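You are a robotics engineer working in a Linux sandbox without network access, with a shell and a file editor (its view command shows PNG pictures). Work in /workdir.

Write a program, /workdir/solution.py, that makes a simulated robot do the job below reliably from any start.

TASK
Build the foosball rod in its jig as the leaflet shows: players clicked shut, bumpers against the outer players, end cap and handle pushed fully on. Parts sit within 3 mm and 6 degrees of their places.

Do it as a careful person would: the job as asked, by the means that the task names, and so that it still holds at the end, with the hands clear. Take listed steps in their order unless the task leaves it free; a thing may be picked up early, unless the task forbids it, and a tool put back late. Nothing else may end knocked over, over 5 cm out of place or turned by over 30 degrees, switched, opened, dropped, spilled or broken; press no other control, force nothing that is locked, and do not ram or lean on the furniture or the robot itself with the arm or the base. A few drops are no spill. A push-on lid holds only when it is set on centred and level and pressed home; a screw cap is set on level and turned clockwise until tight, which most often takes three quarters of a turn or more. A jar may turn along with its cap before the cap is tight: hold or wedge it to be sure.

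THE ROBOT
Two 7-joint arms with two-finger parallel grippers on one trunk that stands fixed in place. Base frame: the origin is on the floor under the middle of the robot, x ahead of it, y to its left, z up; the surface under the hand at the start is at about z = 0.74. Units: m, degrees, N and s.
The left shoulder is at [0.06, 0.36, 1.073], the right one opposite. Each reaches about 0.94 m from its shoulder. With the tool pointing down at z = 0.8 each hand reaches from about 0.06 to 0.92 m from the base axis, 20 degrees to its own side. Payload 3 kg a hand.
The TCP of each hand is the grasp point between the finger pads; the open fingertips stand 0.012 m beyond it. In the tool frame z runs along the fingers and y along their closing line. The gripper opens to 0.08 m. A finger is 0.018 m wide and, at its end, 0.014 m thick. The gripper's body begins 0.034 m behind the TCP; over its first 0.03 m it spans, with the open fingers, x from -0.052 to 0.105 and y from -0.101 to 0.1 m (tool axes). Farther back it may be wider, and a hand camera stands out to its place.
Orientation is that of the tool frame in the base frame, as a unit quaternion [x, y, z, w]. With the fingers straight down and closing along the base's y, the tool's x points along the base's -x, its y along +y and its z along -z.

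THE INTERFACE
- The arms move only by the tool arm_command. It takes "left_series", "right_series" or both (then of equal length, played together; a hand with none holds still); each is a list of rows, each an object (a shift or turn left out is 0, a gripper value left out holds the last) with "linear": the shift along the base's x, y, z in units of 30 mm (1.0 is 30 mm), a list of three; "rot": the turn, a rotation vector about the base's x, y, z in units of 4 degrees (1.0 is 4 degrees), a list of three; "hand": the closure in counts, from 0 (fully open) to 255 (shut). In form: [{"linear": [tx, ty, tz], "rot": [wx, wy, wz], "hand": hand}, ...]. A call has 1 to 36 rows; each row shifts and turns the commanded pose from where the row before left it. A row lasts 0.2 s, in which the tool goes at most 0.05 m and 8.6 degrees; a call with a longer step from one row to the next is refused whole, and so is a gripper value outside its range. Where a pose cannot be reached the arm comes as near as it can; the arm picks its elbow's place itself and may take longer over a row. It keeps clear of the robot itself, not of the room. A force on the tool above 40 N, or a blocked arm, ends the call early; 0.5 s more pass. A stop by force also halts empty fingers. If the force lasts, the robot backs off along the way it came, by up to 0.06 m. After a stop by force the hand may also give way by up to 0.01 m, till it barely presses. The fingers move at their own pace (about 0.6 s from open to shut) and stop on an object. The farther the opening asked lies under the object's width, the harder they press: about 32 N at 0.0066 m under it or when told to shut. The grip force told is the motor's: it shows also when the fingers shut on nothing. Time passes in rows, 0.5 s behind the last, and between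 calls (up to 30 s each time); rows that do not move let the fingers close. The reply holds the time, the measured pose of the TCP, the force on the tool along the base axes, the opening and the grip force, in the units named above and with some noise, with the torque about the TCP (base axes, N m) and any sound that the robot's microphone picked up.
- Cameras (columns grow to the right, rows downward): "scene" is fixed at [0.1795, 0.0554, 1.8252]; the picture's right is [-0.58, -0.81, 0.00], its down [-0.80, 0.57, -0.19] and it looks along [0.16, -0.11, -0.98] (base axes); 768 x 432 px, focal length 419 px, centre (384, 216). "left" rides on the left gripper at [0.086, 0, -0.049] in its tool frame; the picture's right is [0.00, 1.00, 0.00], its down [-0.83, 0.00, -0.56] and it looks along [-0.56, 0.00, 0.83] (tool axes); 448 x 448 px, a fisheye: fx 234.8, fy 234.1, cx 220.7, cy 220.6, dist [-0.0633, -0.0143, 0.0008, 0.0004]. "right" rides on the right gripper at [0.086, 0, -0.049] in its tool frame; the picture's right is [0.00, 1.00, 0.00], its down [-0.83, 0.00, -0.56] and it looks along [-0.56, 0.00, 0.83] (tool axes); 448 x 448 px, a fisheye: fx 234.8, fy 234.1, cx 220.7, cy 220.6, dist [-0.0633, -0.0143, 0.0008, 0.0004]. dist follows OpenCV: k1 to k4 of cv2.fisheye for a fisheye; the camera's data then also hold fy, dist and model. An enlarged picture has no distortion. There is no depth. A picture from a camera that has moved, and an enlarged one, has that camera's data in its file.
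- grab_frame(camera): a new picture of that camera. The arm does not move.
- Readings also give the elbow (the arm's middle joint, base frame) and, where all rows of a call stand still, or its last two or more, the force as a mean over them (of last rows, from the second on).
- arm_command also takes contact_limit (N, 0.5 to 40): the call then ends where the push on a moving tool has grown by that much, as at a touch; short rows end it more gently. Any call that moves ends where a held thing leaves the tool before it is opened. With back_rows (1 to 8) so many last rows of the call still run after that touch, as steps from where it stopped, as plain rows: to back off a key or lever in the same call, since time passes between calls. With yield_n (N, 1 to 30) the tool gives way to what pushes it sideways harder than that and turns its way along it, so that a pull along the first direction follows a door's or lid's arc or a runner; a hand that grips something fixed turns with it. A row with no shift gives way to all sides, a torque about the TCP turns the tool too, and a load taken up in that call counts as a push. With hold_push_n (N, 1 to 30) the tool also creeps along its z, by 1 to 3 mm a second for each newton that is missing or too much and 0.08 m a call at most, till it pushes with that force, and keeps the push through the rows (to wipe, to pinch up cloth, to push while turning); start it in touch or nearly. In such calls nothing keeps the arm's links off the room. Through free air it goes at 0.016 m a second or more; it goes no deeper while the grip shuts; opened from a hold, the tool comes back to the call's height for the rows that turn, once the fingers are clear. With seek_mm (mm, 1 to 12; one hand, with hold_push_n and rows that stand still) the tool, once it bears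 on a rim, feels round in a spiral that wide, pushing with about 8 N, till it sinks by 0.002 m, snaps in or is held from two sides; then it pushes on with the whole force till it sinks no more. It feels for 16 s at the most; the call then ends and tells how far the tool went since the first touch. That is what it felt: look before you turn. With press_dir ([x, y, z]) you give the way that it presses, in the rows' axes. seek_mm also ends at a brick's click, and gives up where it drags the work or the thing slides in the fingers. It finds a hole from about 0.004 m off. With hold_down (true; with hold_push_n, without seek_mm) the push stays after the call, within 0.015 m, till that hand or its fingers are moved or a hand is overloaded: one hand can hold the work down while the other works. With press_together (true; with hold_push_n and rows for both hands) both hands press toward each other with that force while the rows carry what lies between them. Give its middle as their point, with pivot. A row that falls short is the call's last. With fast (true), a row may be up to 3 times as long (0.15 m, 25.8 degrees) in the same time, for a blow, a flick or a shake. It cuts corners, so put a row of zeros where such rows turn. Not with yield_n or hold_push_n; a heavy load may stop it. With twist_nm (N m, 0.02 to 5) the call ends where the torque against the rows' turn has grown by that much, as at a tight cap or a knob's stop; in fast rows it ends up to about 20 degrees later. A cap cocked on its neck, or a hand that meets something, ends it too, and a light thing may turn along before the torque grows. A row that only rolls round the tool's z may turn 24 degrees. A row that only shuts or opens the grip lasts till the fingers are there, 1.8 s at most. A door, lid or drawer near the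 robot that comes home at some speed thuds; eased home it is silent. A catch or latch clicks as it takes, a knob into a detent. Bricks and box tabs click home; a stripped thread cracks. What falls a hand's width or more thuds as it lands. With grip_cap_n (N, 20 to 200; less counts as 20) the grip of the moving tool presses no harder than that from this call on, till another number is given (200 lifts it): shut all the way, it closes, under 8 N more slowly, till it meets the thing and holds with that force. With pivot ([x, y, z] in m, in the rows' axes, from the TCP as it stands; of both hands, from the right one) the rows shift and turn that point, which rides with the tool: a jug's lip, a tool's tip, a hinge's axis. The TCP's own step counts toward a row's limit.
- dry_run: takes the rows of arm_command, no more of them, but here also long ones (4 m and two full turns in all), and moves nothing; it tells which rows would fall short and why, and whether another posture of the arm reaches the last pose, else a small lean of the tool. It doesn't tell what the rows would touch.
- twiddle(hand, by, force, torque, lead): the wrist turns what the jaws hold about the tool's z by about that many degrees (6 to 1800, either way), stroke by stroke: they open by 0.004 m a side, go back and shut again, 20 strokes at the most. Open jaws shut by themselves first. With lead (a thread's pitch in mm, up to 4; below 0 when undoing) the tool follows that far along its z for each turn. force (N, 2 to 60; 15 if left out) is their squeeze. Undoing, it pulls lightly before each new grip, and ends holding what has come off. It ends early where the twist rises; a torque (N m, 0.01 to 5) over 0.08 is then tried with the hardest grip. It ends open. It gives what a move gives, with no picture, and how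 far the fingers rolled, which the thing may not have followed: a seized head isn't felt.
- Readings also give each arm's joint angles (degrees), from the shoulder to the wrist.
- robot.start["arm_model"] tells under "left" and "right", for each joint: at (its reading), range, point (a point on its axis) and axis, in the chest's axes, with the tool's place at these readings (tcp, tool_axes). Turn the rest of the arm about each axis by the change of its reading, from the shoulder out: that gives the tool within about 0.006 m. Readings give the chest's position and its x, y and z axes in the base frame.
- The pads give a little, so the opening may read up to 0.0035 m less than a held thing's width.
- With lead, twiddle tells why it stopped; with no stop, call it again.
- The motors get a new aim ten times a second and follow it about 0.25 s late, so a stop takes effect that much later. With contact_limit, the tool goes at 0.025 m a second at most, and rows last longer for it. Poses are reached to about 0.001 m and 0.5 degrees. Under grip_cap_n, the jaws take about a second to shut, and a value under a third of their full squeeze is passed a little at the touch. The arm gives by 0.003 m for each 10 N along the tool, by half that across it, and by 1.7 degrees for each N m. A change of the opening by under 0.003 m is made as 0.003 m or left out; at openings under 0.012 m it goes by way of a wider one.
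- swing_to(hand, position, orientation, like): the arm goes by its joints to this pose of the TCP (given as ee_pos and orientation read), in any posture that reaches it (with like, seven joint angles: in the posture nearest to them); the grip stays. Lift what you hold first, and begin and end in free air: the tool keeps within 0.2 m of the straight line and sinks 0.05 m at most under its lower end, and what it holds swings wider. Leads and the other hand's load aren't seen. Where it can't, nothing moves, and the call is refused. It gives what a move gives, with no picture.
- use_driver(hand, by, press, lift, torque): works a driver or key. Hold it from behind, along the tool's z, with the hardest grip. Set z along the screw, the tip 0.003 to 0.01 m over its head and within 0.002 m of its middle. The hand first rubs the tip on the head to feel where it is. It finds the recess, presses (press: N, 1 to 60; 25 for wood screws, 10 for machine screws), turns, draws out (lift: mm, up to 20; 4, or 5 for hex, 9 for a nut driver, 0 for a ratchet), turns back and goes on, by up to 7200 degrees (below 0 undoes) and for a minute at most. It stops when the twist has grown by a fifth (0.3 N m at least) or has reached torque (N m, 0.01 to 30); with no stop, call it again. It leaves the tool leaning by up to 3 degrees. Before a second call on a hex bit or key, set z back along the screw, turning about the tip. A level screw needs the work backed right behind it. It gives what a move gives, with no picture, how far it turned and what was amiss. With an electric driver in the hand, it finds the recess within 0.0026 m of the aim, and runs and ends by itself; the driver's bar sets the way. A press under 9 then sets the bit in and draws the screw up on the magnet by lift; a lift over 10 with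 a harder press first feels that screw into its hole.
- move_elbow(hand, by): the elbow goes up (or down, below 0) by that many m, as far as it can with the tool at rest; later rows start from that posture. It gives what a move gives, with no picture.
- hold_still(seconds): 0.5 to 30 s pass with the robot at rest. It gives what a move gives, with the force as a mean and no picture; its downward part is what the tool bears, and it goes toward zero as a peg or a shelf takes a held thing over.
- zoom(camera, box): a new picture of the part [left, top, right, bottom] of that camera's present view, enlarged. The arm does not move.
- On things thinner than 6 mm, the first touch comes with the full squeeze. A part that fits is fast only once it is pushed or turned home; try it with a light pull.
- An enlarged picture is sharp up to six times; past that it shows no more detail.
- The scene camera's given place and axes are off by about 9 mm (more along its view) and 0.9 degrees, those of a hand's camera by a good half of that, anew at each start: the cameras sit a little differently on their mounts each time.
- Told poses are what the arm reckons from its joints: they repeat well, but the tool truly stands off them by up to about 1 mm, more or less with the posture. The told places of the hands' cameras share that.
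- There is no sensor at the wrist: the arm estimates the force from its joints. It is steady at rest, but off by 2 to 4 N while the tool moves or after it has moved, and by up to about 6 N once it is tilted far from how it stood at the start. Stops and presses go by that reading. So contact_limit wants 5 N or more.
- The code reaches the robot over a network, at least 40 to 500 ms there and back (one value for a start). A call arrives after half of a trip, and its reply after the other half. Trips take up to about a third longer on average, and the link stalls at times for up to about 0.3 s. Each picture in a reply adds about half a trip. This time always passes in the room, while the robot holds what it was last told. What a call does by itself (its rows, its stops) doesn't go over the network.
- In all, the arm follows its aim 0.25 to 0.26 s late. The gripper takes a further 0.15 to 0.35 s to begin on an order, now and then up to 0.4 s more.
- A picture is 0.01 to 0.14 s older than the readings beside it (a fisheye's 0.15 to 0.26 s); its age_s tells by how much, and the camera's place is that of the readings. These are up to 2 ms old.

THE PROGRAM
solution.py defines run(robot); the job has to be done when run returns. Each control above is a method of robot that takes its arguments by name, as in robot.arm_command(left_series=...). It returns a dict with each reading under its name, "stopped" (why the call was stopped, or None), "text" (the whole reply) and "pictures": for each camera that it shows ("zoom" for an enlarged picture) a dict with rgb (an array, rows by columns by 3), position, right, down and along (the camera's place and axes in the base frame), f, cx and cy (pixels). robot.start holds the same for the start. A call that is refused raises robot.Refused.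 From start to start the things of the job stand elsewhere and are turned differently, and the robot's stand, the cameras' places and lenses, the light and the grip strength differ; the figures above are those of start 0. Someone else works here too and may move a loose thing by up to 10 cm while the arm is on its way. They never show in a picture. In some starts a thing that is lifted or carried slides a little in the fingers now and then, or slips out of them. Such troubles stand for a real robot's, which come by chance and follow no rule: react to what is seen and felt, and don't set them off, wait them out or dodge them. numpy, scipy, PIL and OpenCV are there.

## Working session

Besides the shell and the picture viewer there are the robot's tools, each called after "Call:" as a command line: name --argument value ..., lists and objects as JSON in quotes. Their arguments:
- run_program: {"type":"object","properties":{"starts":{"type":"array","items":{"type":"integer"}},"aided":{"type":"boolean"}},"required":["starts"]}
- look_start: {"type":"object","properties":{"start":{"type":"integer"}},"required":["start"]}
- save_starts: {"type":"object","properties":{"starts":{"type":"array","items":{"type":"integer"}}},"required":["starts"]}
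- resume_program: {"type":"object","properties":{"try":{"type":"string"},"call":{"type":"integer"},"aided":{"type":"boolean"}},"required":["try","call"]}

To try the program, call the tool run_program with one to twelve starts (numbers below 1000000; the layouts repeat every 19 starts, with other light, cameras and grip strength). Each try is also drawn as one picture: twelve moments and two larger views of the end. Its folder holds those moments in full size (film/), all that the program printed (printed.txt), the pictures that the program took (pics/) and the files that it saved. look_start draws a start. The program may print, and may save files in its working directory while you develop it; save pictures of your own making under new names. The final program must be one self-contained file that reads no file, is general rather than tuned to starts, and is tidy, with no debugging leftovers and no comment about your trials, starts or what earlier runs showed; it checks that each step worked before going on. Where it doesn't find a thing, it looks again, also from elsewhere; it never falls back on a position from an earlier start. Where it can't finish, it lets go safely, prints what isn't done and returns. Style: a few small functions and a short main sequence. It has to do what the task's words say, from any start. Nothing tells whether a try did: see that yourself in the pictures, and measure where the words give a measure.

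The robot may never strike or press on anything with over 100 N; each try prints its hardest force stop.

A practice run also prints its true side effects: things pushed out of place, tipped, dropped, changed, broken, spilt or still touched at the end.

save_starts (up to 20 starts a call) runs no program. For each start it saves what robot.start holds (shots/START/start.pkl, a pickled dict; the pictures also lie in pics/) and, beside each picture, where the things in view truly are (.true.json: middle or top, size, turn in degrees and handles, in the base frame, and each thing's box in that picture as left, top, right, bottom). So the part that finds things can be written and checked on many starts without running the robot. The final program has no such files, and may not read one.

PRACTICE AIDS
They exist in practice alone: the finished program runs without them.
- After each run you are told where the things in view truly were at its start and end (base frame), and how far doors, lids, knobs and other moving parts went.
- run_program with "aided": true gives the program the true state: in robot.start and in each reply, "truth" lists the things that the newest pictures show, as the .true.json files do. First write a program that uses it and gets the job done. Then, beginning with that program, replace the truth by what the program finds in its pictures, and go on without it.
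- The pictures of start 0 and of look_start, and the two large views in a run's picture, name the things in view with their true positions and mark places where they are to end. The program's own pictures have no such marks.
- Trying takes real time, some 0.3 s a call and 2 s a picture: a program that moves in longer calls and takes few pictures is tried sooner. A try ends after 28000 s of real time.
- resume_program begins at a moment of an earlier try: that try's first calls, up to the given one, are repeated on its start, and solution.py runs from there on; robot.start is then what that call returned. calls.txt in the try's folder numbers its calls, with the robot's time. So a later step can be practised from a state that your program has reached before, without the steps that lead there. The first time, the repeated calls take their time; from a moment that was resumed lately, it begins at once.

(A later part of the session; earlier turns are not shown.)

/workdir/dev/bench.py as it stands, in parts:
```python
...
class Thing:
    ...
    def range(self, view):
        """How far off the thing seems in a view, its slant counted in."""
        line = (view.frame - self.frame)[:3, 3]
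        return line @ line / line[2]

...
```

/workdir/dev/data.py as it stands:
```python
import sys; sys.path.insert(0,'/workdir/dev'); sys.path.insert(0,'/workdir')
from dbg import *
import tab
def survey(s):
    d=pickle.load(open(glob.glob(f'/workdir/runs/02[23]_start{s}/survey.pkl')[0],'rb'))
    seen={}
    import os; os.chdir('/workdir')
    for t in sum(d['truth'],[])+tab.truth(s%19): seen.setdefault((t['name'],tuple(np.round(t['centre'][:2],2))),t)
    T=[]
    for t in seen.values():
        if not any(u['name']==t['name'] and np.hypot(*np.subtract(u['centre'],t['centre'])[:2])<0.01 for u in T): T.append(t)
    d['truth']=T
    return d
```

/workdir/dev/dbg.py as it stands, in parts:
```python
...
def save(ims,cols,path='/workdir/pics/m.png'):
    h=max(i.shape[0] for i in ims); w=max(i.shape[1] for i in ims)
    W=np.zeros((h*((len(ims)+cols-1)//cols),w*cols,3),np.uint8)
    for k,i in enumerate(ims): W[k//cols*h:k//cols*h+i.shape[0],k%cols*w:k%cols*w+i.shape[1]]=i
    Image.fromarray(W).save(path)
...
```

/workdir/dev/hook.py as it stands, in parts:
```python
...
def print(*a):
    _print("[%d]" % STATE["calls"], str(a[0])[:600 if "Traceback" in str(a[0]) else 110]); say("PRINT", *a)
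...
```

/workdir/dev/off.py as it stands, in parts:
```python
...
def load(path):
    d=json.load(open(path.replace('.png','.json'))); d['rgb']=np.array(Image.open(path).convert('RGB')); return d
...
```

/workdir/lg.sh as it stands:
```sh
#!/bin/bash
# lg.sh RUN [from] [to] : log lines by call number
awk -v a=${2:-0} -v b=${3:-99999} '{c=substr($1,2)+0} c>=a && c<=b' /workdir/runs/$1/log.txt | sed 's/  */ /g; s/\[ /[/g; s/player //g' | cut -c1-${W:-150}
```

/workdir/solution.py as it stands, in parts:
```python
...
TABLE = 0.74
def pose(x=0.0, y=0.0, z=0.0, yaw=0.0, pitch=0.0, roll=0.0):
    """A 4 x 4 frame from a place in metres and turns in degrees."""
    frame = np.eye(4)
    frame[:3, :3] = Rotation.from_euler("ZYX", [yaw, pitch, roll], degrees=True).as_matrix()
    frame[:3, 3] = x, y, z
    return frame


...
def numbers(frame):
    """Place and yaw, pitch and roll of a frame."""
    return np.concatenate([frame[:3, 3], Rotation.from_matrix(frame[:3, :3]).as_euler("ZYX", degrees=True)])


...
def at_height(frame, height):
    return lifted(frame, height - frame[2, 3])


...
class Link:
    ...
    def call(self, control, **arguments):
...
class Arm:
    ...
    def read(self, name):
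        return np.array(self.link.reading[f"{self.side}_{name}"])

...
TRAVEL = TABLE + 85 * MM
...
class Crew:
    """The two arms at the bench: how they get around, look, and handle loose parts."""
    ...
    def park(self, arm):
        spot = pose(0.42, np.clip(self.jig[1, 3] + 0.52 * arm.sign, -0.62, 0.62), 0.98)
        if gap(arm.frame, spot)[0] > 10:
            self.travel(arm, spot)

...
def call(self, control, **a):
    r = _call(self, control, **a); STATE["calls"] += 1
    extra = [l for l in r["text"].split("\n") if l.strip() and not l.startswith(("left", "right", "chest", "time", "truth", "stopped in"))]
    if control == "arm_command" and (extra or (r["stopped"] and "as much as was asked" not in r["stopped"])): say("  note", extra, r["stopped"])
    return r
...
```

```bash
cd /workdir && ./lg.sh 028_start3 40 135; echo; ./lg.sh 028_start6 36 90; python - <<'E'
import pickle,numpy as np
S=pickle.load(open('/workdir/shots/0/start.pkl','rb'))
print(S['arm_model'])
E
```

```text
[42 66s] new back [-129.8 299.2 0. 32.8 0. 0. ] err [-0.5 -0.9 0. ] yaw -0.1 tilt 0
[42 66s] new back [-30.3 499.3 0. -82.8 0. 0. ] err [-0.8 -1.3 0. ] yaw 0.3 tilt 0
[42 66s] new back [-118.6 3. 0. 30.1 0. 0. ] err [-0.3 -0.6 0. ] yaw 0.2 tilt 0
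[42 66s] new front [-107.1 -284.1 0. -44.3 0. 0. ] err [-0.7 0.7 0.5] yaw -0.2 tilt 0
[42 66s] new front [-111.6 -512.3 0. -135.4 0. 0. ] err [-0.8 0.6 0.5] yaw -0.3 tilt 0
[42 66s] new front [-153.6 -135.3 0. 100.8 0. 0. ] err [-0.4 0.3 0.5] yaw -0.1 tilt 0
[42 66s] new handle [42.6 -372.4 15. 91.4 0. 0. ] err [-0.2 0.2 -5. ] yaw -1.5 tilt 90
[42 66s] new end cap [34.4 315. 10.5 -81.5 0. 0. ] err [1.7 -3.3 -5.5] yaw 4.6 tilt 89
[42 66s] new bumper [40. -270.8 12. 90.7 0. 0. ] err [2.1 -0.2 -5. ] yaw -1.2 tilt 90
[42 66s] new bumper [39. 231.6 12. -87.4 0. 0. ] err [1.4 0.3 -5. ] yaw -1.3 tilt 90
[42 66s] STEP back
[42 66s] take back [-118.6 3. 0. 30.1 0. 0. ] right grip [2.5 0. ] open 46 slide [0. 0. 0.]
[48 79s] fit take back d [-0.9 -0.1 0. 0.1 0. 0. ] share 0.69 err [-1.1 -0.2 0. ] yaw 0.2 tilt 0
[50 81s] feel 8 False r left [-0.2 -0.9 0.1] F [-0.1 -1. 1.2]
[56 88s] fit look_at_load back d [2. -0.1 -1. -0.5 -1. -0.1] share 0.76 err [0.8 0.4 -0.8] yaw 0.5 tilt 0
[56 88s] fit look_at_load back d [7.8 -0.2 -0.9 -0.6 -1. -0.1] share 0.75 err [0.7 0.4 -0.7] yaw 0.4 tilt 0
[56 88s] fit look_at_load back d [-4. -0.2 -1. -0.6 -1.1 -0.1] share 0.76 err [0.8 0.4 -0.8] yaw 0.4 tilt 0
[56 88s] fit jig_in jig d [0.9 0.2 0.6 -0.1 0. 0. ] share 0.85 
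[59 92s] feel 7 True r left [0.2 0.2 1.9] F [1.9 -1.4 1.1]
[64 96s] fit confirm back d [-0. 0.5 -0.3 -0.1 -0.6 -0. ] share 0.71 err [-0.2 1.1 -0.4] yaw 0.0 tilt 0
[64 96s] fit jig_in jig d [0.2 0.2 0.3 -0.1 0. 0. ] share 0.91 
[64 96s] STEP back
[64 96s] take back [-129.8 299.2 0. 32.8 0. 0. ] left grip [2.5 0. ] open 46 slide [0. 0. 0.]
[69 106s] PRINT back: the arm fell short
[69 106s] recover 
[75 112s] take back [-130.3 299.9 0. 33. 0. 0. ] left grip [2.5 0. ] open 46 slide [0. 0. 0.]
[79 116s] PRINT back: the arm fell short
[79 116s] recover 
[85 122s] take back [-130.1 300. 0. 32.9 0. 0. ] left grip [2.5 180. ] open 46 slide [0. 0. 0.]
[89 132s] PRINT back: the arm fell short
[89 132s] recover 
[95 138s] take back [-129.8 299.6 0. 32.9 0. 0. ] left grip [2.5 180. ] open 46 slide [0. 0. 0.]
[99 142s] PRINT back: the arm fell short
[99 142s] recover 
[105 148s] take back [-30.3 499.3 0. -82.8 0. 0. ] left grip [2.5 0. ] open 46 slide [0. 0. 0.]
[110 155s] fit take back d [0.7 -0.1 0. -0.1 0. 0. ] share 0.73 err [-0.3 -1.7 0. ] yaw 0.3 tilt 0
[113 158s] feel 8 False l left [-0. -0.3 0.5] F [1.5 -0.1 1.8]
[119 166s] fit look_at_load back d [-0.7 -0.1 -1. -0.2 -0.6 0.1] share 0.74 err [0. -0.4 -0.9] yaw 0.0 tilt 0
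[119 166s] fit look_at_load back d [5.2 -0. -1. -0.2 -0.5 0.1] share 0.72 err [-0. -0.4 -0.9] yaw 0.0 tilt 0
[119 166s] fit look_at_load back d [-6.6 -0. -1.1 -0.2 -0.6 0.2] share 0.73 err [0.2 -0.4 -1. ] yaw 0.0 tilt 0
[119 166s] fit jig_in jig d [-0.8 0.2 0.1 0.1 0. 0. ] share 0.86 
[123 171s] feel 7 True l left [0.7 -0.3 2.6] F [0.5 -0.8 2.3]
[128 176s] fit confirm back d [-0.2 -0.3 -1.2 0.4 -1. -0.1] share 0.78 err [-0.7 -0.6 -1.4] yaw 0.4 tilt 0
[128 176s] fit jig_in jig d [-0.8 -0.3 -0. 0. 0. 0. ] share 0.85 
[128 176s] STEP back
[128 176s] take back [-129.8 299.6 0. 33. 0. 0. ] left grip [2.5 0. ] open 46 slide [0. 0. 0.]
[129 178s] PRINT back: the arm fell short
[129 178s] recover 
[135 184s] take back [-129.8 299.6 0. 33. 0. 0. ] left grip [2.5 0. ] open 46 slide [0. 0. 0.]

[42 64s] new back [-154.4 -47.4 0. -135. 0. 0. ] err [0. -0. 0.] yaw 0.2 tilt 0
[42 64s] new back [-32.2 262.8 0. 54. 0. 0. ] err [0.8 0.3 0. ] yaw 0.2 tilt 0
[42 64s] new back [-43.7 430.4 0. 97.1 0. 0. ] err [0.3 -0.3 0. ] yaw 0.2 tilt 0
[42 64s] new front [-99.9 -204.5 0. -12.8 0. 0. ] err [-0.2 0.2 0.5] yaw 0.4 tilt 0
[42 64s] new front [-118.1 -474. 0. -173.7 0. 0. ] err [1. 0.3 0.5] yaw -0.5 tilt 0
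[42 64s] new front [215.4 -273. 0. -74.6 0. 0. ] err [0.8 0.5 0.5] yaw -0.4 tilt 0
[42 64s] new handle [36.6 -393.3 15. 101.7 0. 0. ] err [1.5 -1.9 -5. ] yaw -1.1 tilt 90
[42 64s] new end cap [50.5 315.7 10.5 -88.3 0. 0. ] err [2.3 -2.8 -5.5] yaw -2.1 tilt 89
[42 64s] new bumper [55.8 232.3 12. -85.8 0. 0. ] err [2.9 0.8 -5. ] yaw 0.4 tilt 90
[42 64s] new bumper [15.5 -292.6 12. 101.3 0. 0. ] err [1.2 -1.2 -5. ] yaw -0.6 tilt 90
[42 64s] STEP back
[42 64s] take back [-154.4 -47.4 0. -135. 0. 0. ] right grip [2.5 0. ] open 46 slide [0. 0. 0.]
[44 75s] PRINT back: the arm fell short
[44 75s] recover 
[50 80s] take back [-154.4 -47.4 0. -135. 0. 0. ] right grip [2.5 0. ] open 46 slide [0. 0. 0.]
[51 82s] PRINT back: the arm fell short
[51 82s] recover 
[57 86s] take back [-154.4 -47.4 0. -135. 0. 0. ] left grip [2.5 0. ] open 46 slide [0. 0. 0.]
[59 95s] PRINT back: the arm fell short
[59 95s] recover 
[65 100s] take back [-154.4 -47.4 0. -135. 0. 0. ] left grip [2.5 0. ] open 46 slide [0. 0. 0.]
[66 101s] PRINT back: the arm fell short
[66 101s] recover 
[72 106s] take back [-32.2 262.8 0. 54. 0. 0. ] left grip [2.5 0. ] open 46 slide [0. 0. 0.]
[77 115s] fit take back d [0.3 0.1 0. 0.1 0. 0. ] share 0.71 err [0.6 1.3 0. ] yaw 0.2 tilt 0
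[80 118s] feel 8 False l left [0.6 -0.1 -0.1] F [-0.5 1.5 0.1]
[84 126s] PRINT back: the arm fell short
[84 126s] recover 
[87 128s] lay_down back [-32.4 263.8 0. 54. 0. 0. ]
[90 134s] feel 6 True l left [-0.5 0.4 0.8] F [-0.5 -0.2 -0.8]
{'left': {'at': [9.06, 12.1, 4.89, 105.27, -1.17, 62.68, 14.36], 'range': [[-164.0, 164.0], [-99.0, 99.0], [-164.0, 164.0], [6.0, 174.0], [-164.0, 164.0], [-33.0, 179.0], [-209.0, 119.0]], 'point': [[0.06, 0.36, 0.0], [0.06, 0.36, 0.0], [0.1254, 0.3496, 0.309], [0.2037, 0.33, 0.2918], [0.5712, 0.2375, 0.1888], [0.5712, 0.2375, 0.1888], [0.6565, 0.2157, 0.0818]], 'axis': [[0.0, 0.0, -1.0], [0.1575, 0.9875, 0.0], [-0.2069, 0.033, -0.9778], [0.2391, 0.9708, -0.0178], [-0.8607, 0.2204, 0.4589], [0.2483, 0.9687, 0.0003], [-0.0001, -0.0003, 1.0]], 'slides': [False, False, False, False, False, False, False], 'tcp': [0.6565, 0.2158, -0.0182], 'tool_axes': [[-1.0, 0.0004, -0.0001], [0.0004, 1.0, 0.0003], [0.0001, 0.0003, -1.0]]}, 'right': {'at': [5.6, -12.43, 4.73, 129.32, 1.16, 63.11, 9.71], 'range': [[-164.0, 164.0], [-99.0, 99.0], [-164.0, 164.0], [6.0, 174.0], [-164.0, 164.0], [-33.0, 179.0], [-209.0, 119.0]], 'point': [[0.06, -0.36, 0.0], [0.06, -0.36, 0.0], [-0.0077, -0.3666, 0.3086], [0.0716, -0.352, 0.3263], [0.4456, -0.2864, 0.2259], [0.4456, -0.2864, 0.2259], [0.5322, -0.2715, 0.1189]], 'axis': [[0.0, 0.0, 1.0], [-0.0977, 0.9952, 0.0], [-0.2142, -0.021, 0.9766], [-0.1775, 0.984, -0.0178], [0.8788, 0.1503, -0.4529], [-0.1685, 0.9857, 0.0003], [-0.0007, 0.0002, -1.0]], 'slides': [False, False, False, False, False, False, False], 'tcp': [0.5322, -0.2715, 0.0189], 'tool_axes': [[-1.0, 0.0001, 0.0007], [0.0001, 1.0, 0.0002], [-0.0007, 0.0002, -1.0]]}}
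```

```bash
cd /workdir && cat > dev/exp16.py <<'E'

def run(robot):
    np.set_printoptions(suppress=True, linewidth=200)
    crew = Crew(robot); crew.jig = pose(0.45, -0.055, TABLE)
    for a in crew.arms: a.jig = crew.jig
    link = crew.link; call = link.call
    def spy(control, **k):
        if control == "arm_command":
            d = robot.dry_run(**{n: v for n, v in k.items() if "series" in n})["text"]
        r = call(control, **k)
        if control == "arm_command":
            a = crew.left if "left_series" in k else crew.right
            print(a.side, np.round(numbers(a.frame) * [1000, 1000, 1000, 1, 1, 1]), a.read("joint angles").round(), "| dry:", d[:150] if "short" in d else "ok", "|", r["stopped"], [l for l in r["text"].split("\n") if "short" in l])
        return r
    link.call = spy
    arm = crew.left
    crew.park(crew.right)
    def go(*a):
        try: a[0](*a[1:])
        except Mishap as m: print("   MISHAP", m)
    for x, y, yaw in ((0.32, 0.245, 33), (0.32, 0.245, -147), (0.29, 0.33, 0), (0.29, 0.33, -90), (0.27, 0.2, -45), (0.256, -0.197, -135)):
        print("target", x, y, yaw)
        t = pose(x, y, 0.78, yaw)
        go(crew.travel, arm, t)
        go(arm.move, at_height(t, TRAVEL), t)
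        go(crew.travel, arm, pose(0.45, 0.07, 0.8))
        go(crew.park, arm)
E
cat dev/{vis,arm,bench,job}.py dev/exp16.py > solution.py
```

```text
(no output)
```

Call:
resume_program --try "028_start3" --call 64

```text
start 3: the program ran to its end; ended at 174 s after 50 calls; force stops 0; side effects: none; picture: runs/030_start3/film.png
truly, at the start (base frame, m): player back middle [0.331, -0.052, 0.748], turned -60.0 degrees; player back middle [0.32, 0.244, 0.748], turned -57.0 degrees; player back middle [0.428, 0.463, 0.748], turned -173.0 degrees; steel rod middle [0.596, -0.125, 0.768], turned 8.0 degrees; rubber bumper middle [0.497, 0.182, 0.757], turned 94.0 degrees; rubber bumper middle [0.498, -0.32, 0.757], turned 2.0 degrees; end cap middle [0.492, 0.269, 0.756], turned -86.0 degrees; striped player front middle [0.309, -0.197, 0.745], turned 11.0 degrees; striped player front middle [0.358, -0.554, 0.745], turned 135.0 degrees; striped player front middle [0.345, -0.326, 0.745], turned -134.0 degrees; rod handle middle [0.503, -0.422, 0.76], turned 93.0 degrees; short parts rest middle [0.494, 0.227, 0.744], turned -86.0 degrees; rod rest middle [0.597, -0.124, 0.754], turned -82.0 degrees; long parts rest middle [0.502, -0.39, 0.744], turned -88.0 degrees; leaflet middle [0.801, -0.069, 0.873], turned -87.0 degrees
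truly, at the end (base frame, m): player back middle [0.448, -0.18, 0.778], turned -90.0 degrees; player back middle [0.32, 0.244, 0.748], turned -57.0 degrees; player back middle [0.428, 0.463, 0.748], turned -173.0 degrees; steel rod middle [0.596, -0.125, 0.768], turned 8.0 degrees; rubber bumper middle [0.497, 0.182, 0.757], turned 94.0 degrees; rubber bumper middle [0.498, -0.32, 0.757], turned 2.0 degrees; end cap middle [0.492, 0.269, 0.756], turned -86.0 degrees; striped player front middle [0.309, -0.197, 0.745], turned 11.0 degrees; striped player front middle [0.358, -0.554, 0.745], turned 135.0 degrees; striped player front middle [0.345, -0.326, 0.745], turned -134.0 degrees; rod handle middle [0.503, -0.422, 0.76], turned 93.0 degrees; long parts rest middle [0.502, -0.39, 0.744], turned -88.0 degrees; short parts rest middle [0.494, 0.227, 0.744], turned -86.0 degrees
   0.   0.   0.] [124.  84. -89. 174.  90.  84. -49.] | dry: left hand would fall short: row 1, 2 (row 1: joint 4 at its end (1 is at the shoulder); short by 0.023 m and 0.0 degrees; another posture of the arm r | None ['left hand out of reach, approached as far as the arm can: row 1 (row 1: joint 4 at its end (1 is at the shoulder); short by 0.023 m and 0.0 degrees)']
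   MISHAP the arm fell short
left [450.  70. 825.   0.   0.   0.] [119.  82. -82. 132.  89.  79. -13.] | dry: ok | None []
left [421. 465. 980.  -0.  -0.   0.] [  88.   72. -109.  151.   65.   84.  -64.] | dry: ok | None []
target 0.29 0.33 -90
left [319. 358. 857. -71.   0.  -0.] [ 124.   84.  -89.  174.   90.   84. -121.] | dry: left hand would fall short: row 12, 13, 14 (row 12: joint 4 at its end (1 is at the shoulder); short by 0.011 m and 4.0 degrees; another posture of th | None ['left hand out of reach, approached as far as the arm can: row 12 (row 12: joint 4 at its end (1 is at the shoulder); short by 0.011 m and 4.0 degrees)']
   MISHAP the arm fell short
left [318. 357. 856. -73.  -0.  -0.] [ 124.   83.  -89.  174.   90.   83. -122.] | dry: left hand would fall short: row 1, 2, 3 (row 1: joint 4 at its end (1 is at the shoulder); short by 0.015 m and 5.0 degrees; another posture of the ar | None ['left hand out of reach, approached as far as the arm can: row 1 (row 1: joint 4 at its end (1 is at the shoulder); short by 0.015 m and 5.0 degrees)']
   MISHAP the arm fell short
left [450.  69. 824.   0.  -0.  -0.] [119.  81. -82. 133.  89.  78. -13.] | dry: ok | None []
left [420. 465. 980.  -0.   0.  -0.] [  88.   72. -109.  151.   64.   83.  -64.] | dry: ok | None []
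target 0.27 0.2 -45
left [270. 200. 825. -45.   0.  -0.] [157.  75. -82. 172.  95.  74. -60.] | dry: ok | None []
left [270. 200. 780. -45.   0.  -0.] [152.  74. -71. 169. 106.  71. -62.] | dry: ok | None []
left [450.  70. 825.  -0.   0.   0.] [119.  80. -82. 133.  88.  77. -13.] | dry: ok | None []
left [420. 464. 981.  -0.   0.   0.] [  89.   71. -110.  151.   64.   82.  -64.] | dry: ok | None []
target 0.256 -0.197 -135
left [ 256. -198.  825. -135.    0.    0.] [124.  49. -56. 114.  56.  49. -99.] | dry: ok | None []
left [ 257. -197.  780. -135.   -0.   -0.] [ 121.   53.  -52.  112.   60.   47. -101.] | dry: ok | None []
left [449.  70. 825.   0.  -0.  -0.] [113.  56. -73. 134.  74.  55. -10.] | dry: ok | None []
left [420. 465. 980.   0.  -0.   0.] [ 101.   47. -116.  153.   48.   62.  -52.] | dry: ok | None []
```

```bash
cd /workdir && cut -c1-230 runs/030_start3/printed.txt | head -16
```

```text
right [ 420. -575.  981.    0.    0.    0.] [  2. -17. -33. 149. -13.  46. -21.] | dry: ok | None []
target 0.32 0.245 33
left [320. 246. 825.  33.  -0.   0.] [ 76. -10. -66. 174. -41.  14.  84.] | dry: ok | None []
left [320. 245. 815.  33.   0.   0.] [ 88.  -6. -75. 174. -37.  10.  82.] | dry: left hand would fall short: row 2, 3 (row 2: the arm would meet the robot's body; short by 0.013 m and 0.0 degrees; another posture of the arm reache
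   MISHAP the arm fell short
left [450.  71. 825.  -0.  -0.  -0.] [ 152.  -36. -120.  136.  -55.   38.   74.] | dry: ok | None []
left [420. 465. 980.  -0.  -0.  -0.] [ 50. -53. -66. 153. -52.  67.  23.] | dry: ok | None []
target 0.32 0.245 -147
left [ 320.  245.  825. -147.    0.    0.] [ 80. -11. -71. 173. -46.  15. -92.] | dry: ok | None []
left [ 320.  245.  822. -147.    0.    0.] [ 82. -10. -72. 173. -44.  13. -94.] | dry: left hand would fall short: row 2, 3 (row 2: the arm would meet the robot's body; short by 0.02 m and 0.0 degrees; another posture of the arm r
   MISHAP the arm fell short
left [449.  71. 824.   0.  -0.   0.] [100.  35. -58. 136.  53.  37.   0.] | dry: ok | None []
left [420. 464. 981.  -0.  -0.  -0.] [ 119.   32. -133.  156.   30.   51.  -39.] | dry: ok | None []
target 0.29 0.33 0
left [319. 360. 859.   0.   0.   0.] [124.  76. -92. 174.  86.  76. -49.] | dry: left hand would fall short: row 8, 9 (row 8: joint 4 at its end (1 is at the shoulder); short by 0.019 m and 0.0 degrees; another posture of the arm 
   MISHAP the arm fell short
```

```bash
cd /workdir && cat tab.py | head -20; cat dev/plan.py; python - <<'E'
import sys; sys.path.insert(0,'/workdir')
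import json,glob,numpy as np
for s in range(19):
    T=json.load(open(glob.glob(f'/workdir/shots/{s}/pics/*scene.true.json')[0]))
    T=T if isinstance(T,list) else T.get('things',T)
    out=[]
    for t in T:
        if 'player' in t['name']:
            x,y,z=t['centre']; rl=np.hypot(x-.06,y-.36); rr=np.hypot(x-.06,y+.36)
            if min(rl,rr)<0.33: out.append(f"{t['name'][-5:]} ({x:.2f},{y:.2f}) rl {rl:.3f} rr {rr:.3f}")
    print(s,out)
E
```

```text
import json,pickle,numpy as np
def truth(i):
    seen={}
    for c in ['scene','left','right']:
        for t in json.load(open(f'shots/{i}/pics/000_{c}.true.json'))['things']:
            seen[(t['name'],tuple(t['centre']))]=t
    return list(seen.values())
if __name__=='__main__':
  for i in range(19):
    s=pickle.load(open(f'shots/{i}/start.pkl','rb'))
    print(i,'L',s['left_ee_pos'],'R',s['right_ee_pos'],'cam',s['pictures']['scene']['position'],s['pictures']['scene']['f'])
    T=truth(i)
    for n in ['player back','striped player front','steel rod','rubber bumper','end cap','rod handle','short parts rest','long parts rest','leaflet']:
        print('   ',n[:14].ljust(14),' | '.join('%.3f %.3f %.3f %4d'%(*t['centre'],t['yaw']) for t in T if t['name']==n))
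    print('   other',set(t['name'] for t in T)-set(['player back','striped player front','steel rod','rubber bumper','end cap','rod handle','short parts rest','long parts rest','leaflet','rod rest']))
import sys,time,types,pickle; sys.path.insert(0,'/workdir/dev'); sys.path.insert(0,'/workdir')
from data import *
S=types.ModuleType('S'); exec(''.join(open(f'/workdir/dev/{n}.py').read() for n in ('vis','arm','bench','job')),S.__dict__)
NAMES={'player back':S.BACK,'striped player front':S.FRONT,'rubber bumper':S.BUMPER,'end cap':S.CAP,'rod handle':S.HANDLE}
class R: pass
import os
def layout(s):
    f=f'/tmp/lay{s}.pkl'
    if not os.path.exists(f):
        d=survey(s); exec('',{})
        pickle.dump((d['truth'],d['right'][0]),open(f,'wb'))
    return pickle.load(open(f,'rb'))
def make(s):
    truth,jig=layout(s); T={t['name']:t for t in truth}
    if s==22: jig=S.pose(*pickle.load(open('/workdir/dev/jigs.pkl','rb'))[3][:2,3],0.74) if 0 else jig
    jig=S.pose(round(jig[0,3],2),round(jig[1,3],2),0.74)
    r=R(); r.start=pickle.load(open(f'/workdir/shots/{s%19}/start.pkl','rb'))
    c=S.Crew(r); c.jig=c.left.jig=c.right.jig=jig; B=c.bench=S.Bench(jig)
    L=T['rod rest']; Rr=S.pose(*L['centre'][:2],0.74,L['yaw']+90); B.fixed+=[S.Thing(S.ROD_REST,Rr)]; B.rod=S.Thing(S.ROD,Rr@S.pose(z=0.028))
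    L=T['leaflet']; B.fixed.append(S.Thing(S.LEAFLET,S.pose(*L['centre'][:2],0.74,L['yaw']+90)@S.pose(-0.0965)))
    for n,sh in zip(('short parts rest','long parts rest'),S.RESTS): B.fixed.append(S.Thing(sh,S.pose(*T[n]['centre'][:2],0.74,T[n]['yaw'])))
    for t in truth:
        if t['name'] in NAMES:
            sh=NAMES[t['name']]
            if sh in (S.BACK,S.FRONT): F=S.pose(*t['centre'][:2],0.74,t['yaw']+90)@S.pose(0.012)
            else:
                near=min(B.fixed[3:],key=lambda f:np.linalg.norm(f.frame[:2,3]-t['centre'][:2]))
                F=S.pose(*t['centre'],six(near.frame)[3])
                if F[:2,0]@(jig-F)[:2,3]<0: F=F@S.pose(yaw=180)
            B.loose.append(S.Thing(sh,F))
    return c
def sim(s,c=None):
    c=c or make(s); B=c.bench; log=[]; jig=c.jig
    def take(thing,pick):
        log.append('%s%s(%d%s%s%s)'%(thing.shape.name.split()[-1][:3],pick.arm.side[0].upper(),round(pick.grip.frame[0,3]*1000),'f'*int(pick.grip.frame[0,0]<0),'n'*(pick.grip.opening-pick.grip.width<12),' slide%d'%round(np.linalg.norm(pick.slide)*1000) if pick.slide.any() else ''))
        B.loose.remove(thing); pick.arm.load=thing
    def lay(arm,spot):
        log.append('->%s'%six(S.inv(jig)@spot)[[0,1,3]].astype(int)); arm.load.frame=spot; B.loose.append(arm.load); arm.load=None
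    c.take,c.lay_down=take,lay
    try:
        for n in S.NESTS: c.fetch(S.BACK,jig@n,c.arms); B.built.append(S.Thing(S.BACK,jig@n))
        log.append('|'); S.clear_lane(c)
        for a in c.arms: h=six(S.rod_hold(c,a)); log.append('rod%d/%d'%(h[1],round(abs(h[5]))))
        B.rod.frame=jig@S.AXIS
        for n in S.NESTS[::-1]: c.fetch(S.FRONT,jig@n@S.pose(z=S.HALF),c.arms); B.built.append(S.Thing(S.FRONT,jig@n@S.pose(z=S.HALF)))
        for sh,a in ((S.BUMPER,c.left),(S.BUMPER,c.right),(S.CAP,c.left),(S.HANDLE,c.right)):
            g=jig@S.seat(sh,a.sign); c.fetch(sh,g,[a]); B.built.append(S.Thing(sh,g))
    except S.Mishap as m: log.append('!!!!! '+str(m))
    return log
if __name__=='__main__':
  for s in range(19,38):
    t0=time.time(); log=sim(s); print(s%19,*log,'%.0fs'%(time.time()-t0))
0 ['front (0.38,-0.35) rl 0.784 rr 0.324']
1 []
2 ['front (0.34,-0.43) rl 0.841 rr 0.288']
3 [' back (0.32,0.24) rl 0.285 rr 0.658', 'front (0.31,-0.20) rl 0.610 rr 0.298', 'front (0.34,-0.33) rl 0.743 rr 0.287']
4 []
5 []
6 [' back (0.26,-0.19) rl 0.586 rr 0.266', ' back (0.37,0.27) rl 0.319 rr 0.699', 'front (0.30,-0.35) rl 0.751 rr 0.239']
7 [' back (0.34,0.30) rl 0.287 rr 0.720']
8 [' back (0.27,0.17) rl 0.285 rr 0.571', 'front (0.35,-0.24) rl 0.664 rr 0.311', 'front (0.33,-0.36) rl 0.772 rr 0.272']
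9 ['front (0.35,-0.39) rl 0.800 rr 0.289', 'front (0.32,-0.19) rl 0.609 rr 0.315']
10 ['front (0.33,-0.24) rl 0.659 rr 0.293', 'front (0.33,-0.40) rl 0.811 rr 0.275']
11 []
12 ['front (0.34,-0.37) rl 0.779 rr 0.280']
13 []
14 []
15 ['front (0.32,-0.26) rl 0.673 rr 0.275']
16 []
17 []
18 []
```

```bash
cd /workdir && grep -n "PRINT" runs/028_start1/log.txt | head -3; ./lg.sh 028_start1 43 90 | grep -v "look_at_load" | head -40; echo; grep "PRINT" runs/028_start4/log.txt | cut -c1-100 | head -20
```

```text
35:[80 154s] PRINT player back: the part has left the fingers
49:[109 199s] PRINT player back: there is no way to take a player back
52:[118 211s] PRINT player back: there is no way to take a player back
[47 95s] fit take back d [-0.1 0.2 0. 0. 0. 0. ] share 0.67 err [0. 0.5 0. ] yaw 0.2 tilt 0
[50 100s] feel 8 False r left [-0.2 0.2 0.2] F [-0.7 1.3 0.9]
[56 112s] fit jig_in jig d [-0.6 0.2 0.7 0.1 0. 0. ] share 0.87 
[61 120s] feel 7 True r left [0.6 0.3 2.6] F [1.1 0.9 -0.3]
[66 125s] fit confirm back d [0.4 -0.5 -0.5 -0.4 -0.6 -0.1] share 0.79 err [-0.1 -0.2 -0.6] yaw -0.3 tilt 0
[66 125s] fit jig_in jig d [-0.6 -0.1 0.5 0.1 0. 0. ] share 0.85 
[66 125s] STEP back
[66 125s] take back [-135.8 302.7 0. -173.1 0. 0. ] left grip [2.5 0. ] open 46 slide [0. 0. 0.]
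[72 139s] fit take back d [0.2 0.3 0. 0.2 0. 0. ] share 0.64 err [-1. -0.5 0. ] yaw -0.3 tilt 0
[76 144s] feel 8 False l left [-0.2 0.3 0.5] F [0.4 -1.2 2.4]
[80 154s] note [] stopped in row 23 (left hand): the held thing left the tool; the commanded pose is now the measured one
[80 154s] PRINT back: the part has left the fingers
[80 154s] recover 
[89 166s] new back [-26.5 42.3 0. -14.8 0. 0. ] err [-3.6 0.6 -14. ] yaw 0.2 tilt 0
[89 166s] take back [-105.2 459.2 0. -114.9 0. 0. ] left grip [2.5 0. ] open 46 slide [0. 0. 0.]

[70 126s] PRINT player back: the player back is no longer under the hand
[112 201s] PRINT player back: the part has left the fingers
[126 222s] PRINT player back: the player back is no longer under the hand
[167 297s] PRINT player back: the player back is not seen in the fingers
[171 305s] PRINT player back: the part has left the fingers
[189 330s] PRINT player back: the fingers did not shut on the part
[219 371s] PRINT player back: the player back is no longer under the hand
[258 436s] PRINT player back: the player back is not seen in the fingers
[298 505s] PRINT player back: the player back is not seen in the fingers
[331 556s] PRINT player back: the player back is no longer under the hand
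[362 602s] PRINT player back: the player back is no longer under the hand
[376 625s] PRINT player back: the player back is no longer under the hand
[390 650s] PRINT player back: the player back is no longer under the hand
[397 661s] PRINT Not done: player back, making room for the rod, rod, player front, player front, pl
```

```bash
cd /workdir && ./lg.sh 028_start4 100 200 | grep -v "jig_in" | cut -c1-130; cat dev/shot.py
```

```text
[100 180s] fit confirm back d [-0.1 -0. -0.1 -0.1 -1. -0.4] share 0.77 err [-0.7 -0.2 -0.3] yaw -0.1 tilt 0
[100 180s] STEP back
[100 180s] take back [-68.8 276.4 0. 16.1 0. 0. ] left grip [2.5 0. ] open 46 slide [0. 0. 0.]
[106 192s] fit take back d [0.1 0.4 0. 0.1 0. 0. ] share 0.65 err [0.3 1.1 0. ] yaw -0.3 tilt 0
[108 195s] feel 8 False l left [0.3 -0.5 -0.2] F [0.9 -0.3 0.7]
[112 201s] note [] stopped in row 7 (left hand): the held thing left the tool; the commanded pose is now the measured one
[112 201s] PRINT back: the part has left the fingers
[112 201s] recover 
[121 213s] new back [6.3 216.8 0. -17.7 0. 0. ] err [2.5 0.2 0. ] yaw 1.3 tilt 160
[121 213s] take back [6.3 216.8 0. -17.7 0. 0. ] left grip [-57. 0.] open 38 slide [0. 0. 0.]
[126 222s] fit take back d [-1. -0.4 0. -0.7 0. 0. ] share 0.25 err [2.1 -2.2 0. ] yaw 0.0 tilt 160
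[126 222s] PRINT back: the back is no longer under the hand
[126 222s] recover 
[135 234s] new back [3.1 214.9 0. -19.2 0. 0. ] err [-0.6 -1.5 0. ] yaw -0.2 tilt 160
[135 234s] take back [3.1 214.9 0. -19.2 0. 0. ] left grip [-57. 180.] open 38 slide [0. 0. 0.]
[140 247s] fit take back d [-3.9 -0. 0. 0.3 0. 0. ] share 0.34 err [-4.3 -0.3 0. ] yaw 0.1 tilt 160
[143 251s] feel 8 False l left [0.1 0.6 0.8] F [1.6 -0.5 -0.7]
[146 255s] lay_down back [-40. 260. 0. -90. 0. 0.]
[150 269s] feel 6 False l left [-0.1 -0.2 0.3] F [-0.2 -1.1 1. ]
[154 273s] take back [-41.7 256. 0. -89.5 0. 0. ] left grip [2.5 0. ] open 46 slide [0. 0. 0.]
[159 284s] fit take back d [0.3 0.3 0. 0.3 0. 0. ] share 0.38 err [-0.8 -1. 0. ] yaw 0.3 tilt 160
[161 288s] feel 8 False l left [-0.1 0.3 0.5] F [0.1 0.6 1.5]
[167 297s] fit look_at_load back d [-1.5 -0. 3.5 -1.5 -1. 0.1] share 0.23 err [0.5 -0.9 3.2] yaw -0.3 tilt 162
[167 297s] fit look_at_load back d [4.4 0.5 2.9 -1. -0.6 0. ] share 0.23 err [0.5 -0.5 2.7] yaw 0.1 tilt 162
[167 297s] fit look_at_load back d [-6. -0.1 3.3 -1.2 -0.7 0.2] share 0.23 err [2.1 -1.1 3.1] yaw -0.1 tilt 162
[167 297s] PRINT back: the back is not seen in the fingers
[167 297s] recover 
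[170 302s] lay_down back [-41.1 253.3 0. -88.6 0. 0. ]
[171 305s] note [] stopped in row 15 (left hand): the held thing left the tool; the commanded pose is now the measured one
[171 305s] PRINT back: the part has left the fingers
[171 305s] recover 
[180 316s] new back [-21.2 241.9 0. -61.2 0. 0. ] err [2.6 -0.9 0. ] yaw -0.2 tilt 160
[180 316s] take back [-21.2 241.9 0. -61.2 0. 0. ] left grip [-22. 0.] open 41 slide [0. 0. 0.]
[185 324s] fit take back d [1.5 0. 0. -0.5 0. 0. ] share 0.34 err [3.8 -1.9 0. ] yaw -0.8 tilt 160
[188 328s] feel 8 False l left [0.3 0.3 0. ] F [-0.5 1.2 -0.6]
[189 330s] PRINT back: the fingers did not shut on the part
[189 330s] recover 
[195 337s] take back [-20.2 240.8 0. -61.8 0. 0. ] left grip [-57. 0.] open 31 slide [0. 0. 0.]
[200 343s] fit take back d [2.4 0.3 0. 0.3 0. 0. ] share 0.32 err [5.6 -4.3 0. ] yaw -0.5 tilt 160
"""pictures by call number: shot.py RUN call call ... (crop=N for centre crop)"""
import sys,glob; sys.path.insert(0,'/workdir/dev')
from dbg import *
def pics(run):
    calls=[int(l.split()[0]) for l in open(f'/workdir/runs/{run}/calls.txt') if 'grab_frame' in l]
    files=[f for f in sorted(glob.glob(f'/workdir/runs/{run}/pics/*.png'),key=lambda f:int(f.split('/')[-1].split('_')[0])) if not f.split('/')[-1].startswith('000')]
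    return dict(zip(calls,files))
if __name__=='__main__':
    P=pics(sys.argv[1]); ims=[]
    for c in sys.argv[2:]:
        k=max(x for x in P if x<=int(c)); im=load(P[k])['rgb'][::-1,::-1].copy(); cv2.putText(im,str(k),(5,20),0,0.7,(255,255,0),2); ims.append(im)
    save(ims,4)
```

```bash
cd /workdir && python dev/shot.py 028_start4 106 121 126 140 159 167 185 200; cat dev/dbg.py | head -30; cat dev/rep.py
```

```text
import numpy as np, cv2, json, glob, pickle
from PIL import Image
def load(path):
    d=json.load(open(path.replace('.png','.json'))); d['rgb']=np.array(Image.open(path).convert('RGB')); return d
def overlay(S,v,items,sc=2,reach=1.0,crop=False):
    im=cv2.resize(v.lens['rgb'],None,fx=sc,fy=sc,interpolation=cv2.INTER_CUBIC); U=[]
    for shape,T in items:
        pl=S.inv(v.frame)@T
        p,n,s,t=v.borders(shape,pl,reach*S.MM)[:4]
        u=v.project(S.apply(pl,p)); e=abs(((u-s)*n).sum(1)); U.append(u)
        for uu,tt,ee in zip(u,t,e):
            cv2.circle(im,tuple(np.round(((uu+.5)*sc-.5)*16).astype(int)),10,(0,0,255) if tt>.4 and ee<1.2 else (255,0,0),-1,cv2.LINE_AA,4)
    if crop:
        U=np.vstack(U); c=(U.min(0)+U.max(0))/2*sc; h=(np.ptp(U,axis=0).max()/2+12)*sc
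        im=cv2.resize(cv2.getRectSubPix(im,(int(2*h),int(2*h)),tuple(c)),(crop,crop),interpolation=cv2.INTER_AREA)
    return im
def save(ims,cols,path='/workdir/pics/m.png'):
    h=max(i.shape[0] for i in ims); w=max(i.shape[1] for i in ims)
    W=np.zeros((h*((len(ims)+cols-1)//cols),w*cols,3),np.uint8)
    for k,i in enumerate(ims): W[k//cols*h:k//cols*h+i.shape[0],k%cols*w:k%cols*w+i.shape[1]]=i
    Image.fromarray(W).save(path)
def six(T):
    from scipy.spatial.transform import Rotation
    return np.round(np.r_[T[:3,3]*1000,Rotation.from_matrix(T[:3,:3]).as_euler('ZYX',degrees=True)],2)
np.set_printoptions(suppress=True,linewidth=160)
"""offline replay of looks: rep.py RUN call ... (draws the map before the look, and what observe makes of it)"""
import sys,types,pickle; sys.path.insert(0,'/workdir/dev')
from shot import *
S=types.ModuleType('S'); exec(''.join(open(f'/workdir/dev/{n}.py').read() for n in ('vis','arm','bench','job')),S.__dict__)
SH={s.name:s for s in (S.BACK,S.FRONT,S.BUMPER,S.CAP,S.HANDLE,S.ROD,S.JIG,S.ROD_REST,S.LEAFLET,*S.RESTS)}
TRUE={'player back':S.BACK,'striped player front':S.FRONT,'rubber bumper':S.BUMPER,'end cap':S.CAP,'rod handle':S.HANDLE}
_c={}
def looks(run):
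    if run not in _c: _c[run]=({l['call']:l for l in pickle.load(open(f'/workdir/runs/{run}/looks.pkl','rb'))},pics(run))
    return _c[run]
def view(run,call):
    L,P=looks(run); l=L[call]; v=S.View(load(P[call]),l['mount'])
    for turn in (0,180): v.hide(S.FINGER,l['hand']@S.pose(yaw=turn)@S.pose(y=l['width']/2),3)
    return v
def bench(run,call):
    b=looks(run)[0][call]['bench']; B=S.Bench(b['jig']); mk=lambda L:[S.Thing(SH[n],f) for n,f in L]
    B.fixed,B.loose,B.built,B.rod=mk(b['fixed']),mk(b['loose']),mk(b['built']),mk(b['rod'])[0]
    return B
def draw(v,things,sc=1.5,col=(255,0,0),im=None):
    if im is None: im=cv2.resize((v.rgb*(0.6+0.4*v.clear[...,None])).astype('u1'),None,fx=sc,fy=sc)
    for t in things:
        pl=S.inv(v.frame)@t.frame
        try: p=t.shape.outline(S.inv(pl)[:3,3])[0]
        except Exception: continue
        for u in v.project(S.apply(pl,p)): cv2.circle(im,tuple(np.round((u+.5)*sc-.5).astype(int)),0,col,-1)
    return im
if __name__=='__main__':
    ims=[]
    for a in sys.argv[1:]:
        if '_' in a: run=a; continue
        c=max(k for k in looks(run)[0] if k<=int(a)); v=view(run,c); B=bench(run,c); old=list(B.loose)
        im=draw(v,[S.Thing(t.shape,t.frame) for t in old],col=(255,0,0)); B.observe([v])
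        im=draw(v,[t for t in B.loose if t not in old],col=(0,255,255),im=im)[::-1,::-1].copy()
        cv2.putText(im,f'{run} {c}',(5,20),0,0.6,(255,255,0),2); ims.append(im)
        print(run,c,'new',[(t.shape.name,six(S.inv(B.jig)@t.frame)[[0,1,3]]) for t in B.loose if t not in old],'gone',[(t.shape.name,round(t.range(v),2),round(t.visible(v),2),round(t.shows(v,v.maps),2)) for t in old if t not in B.loose])
    save(ims,3)
```

View /workdir/pics/m.png

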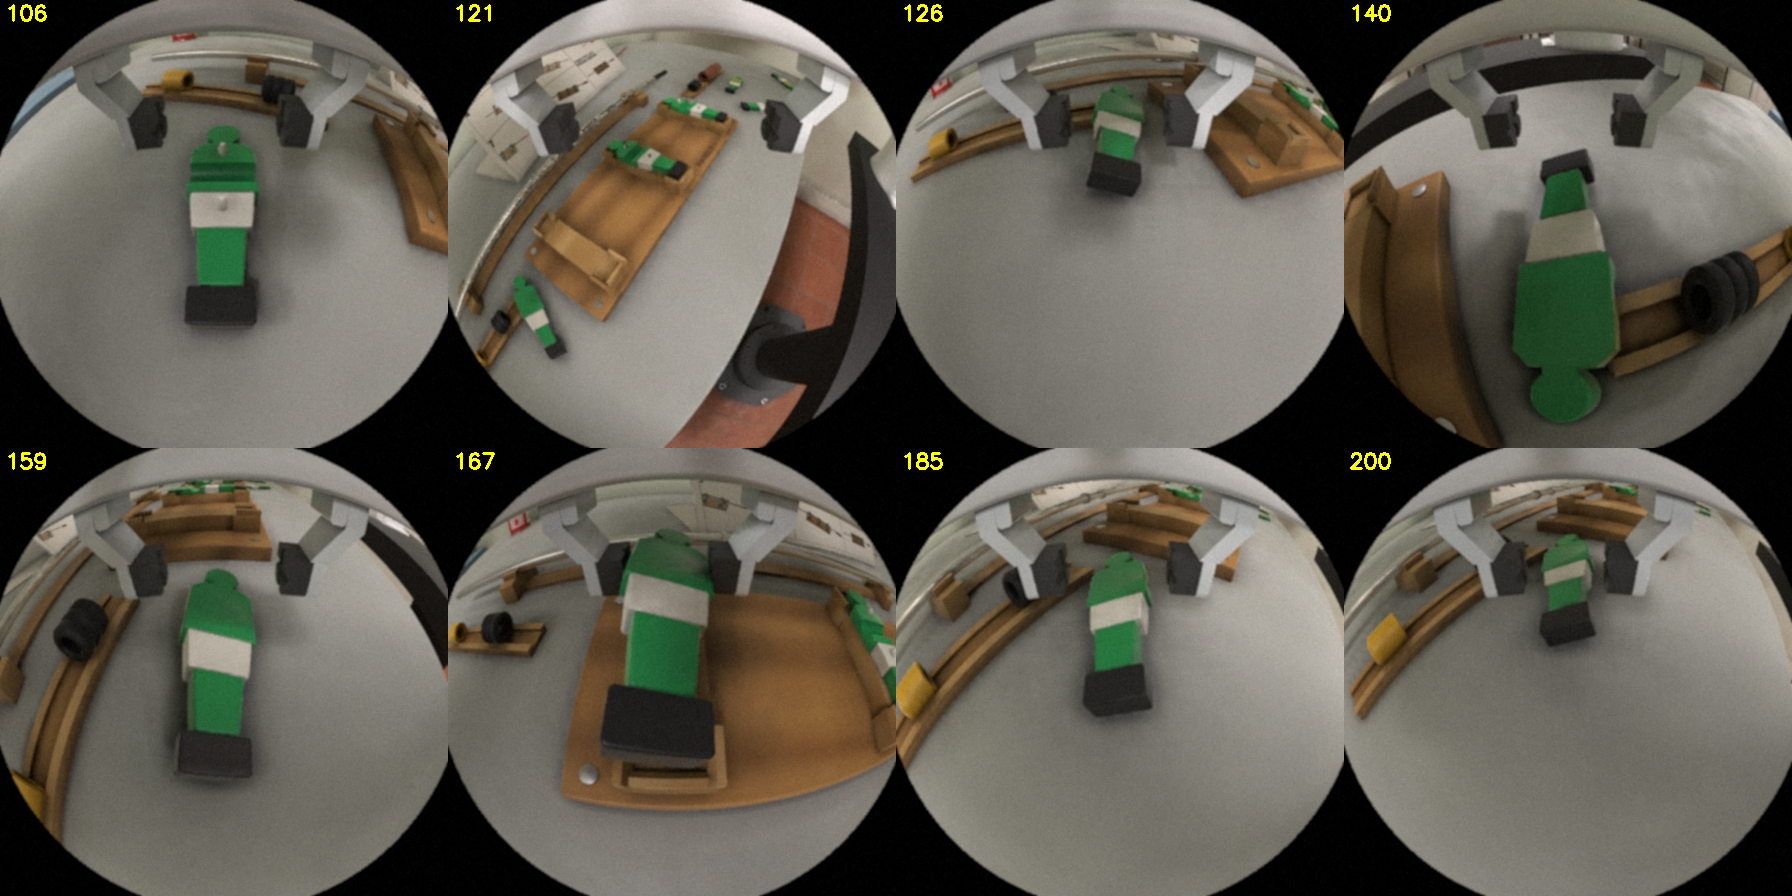

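```bash
cd /workdir && ls runs/030_start3/film | head -20 && python - <<'E'
from PIL import Image
import glob
f=sorted(glob.glob('/workdir/runs/030_start3/film/*'))
ims=[Image.open(f[k]).convert('RGB') for k in (7,9)]
print(ims[0].size)
W=Image.new('RGB',(1200,450))
for i,m in enumerate(ims): m.thumbnail((600,450)); W.paste(m,(600*i,0))
W.save('/workdir/pics/m.png')
E
```

```text
00_0s.png
01_13s.png
02_30s.png
03_41s.png
04_56s.png
05_66s.png
06_83s.png
07_93s.png
08_117s.png
09_130s.png
10_158s.png
11_174s.png
(640, 400)
```

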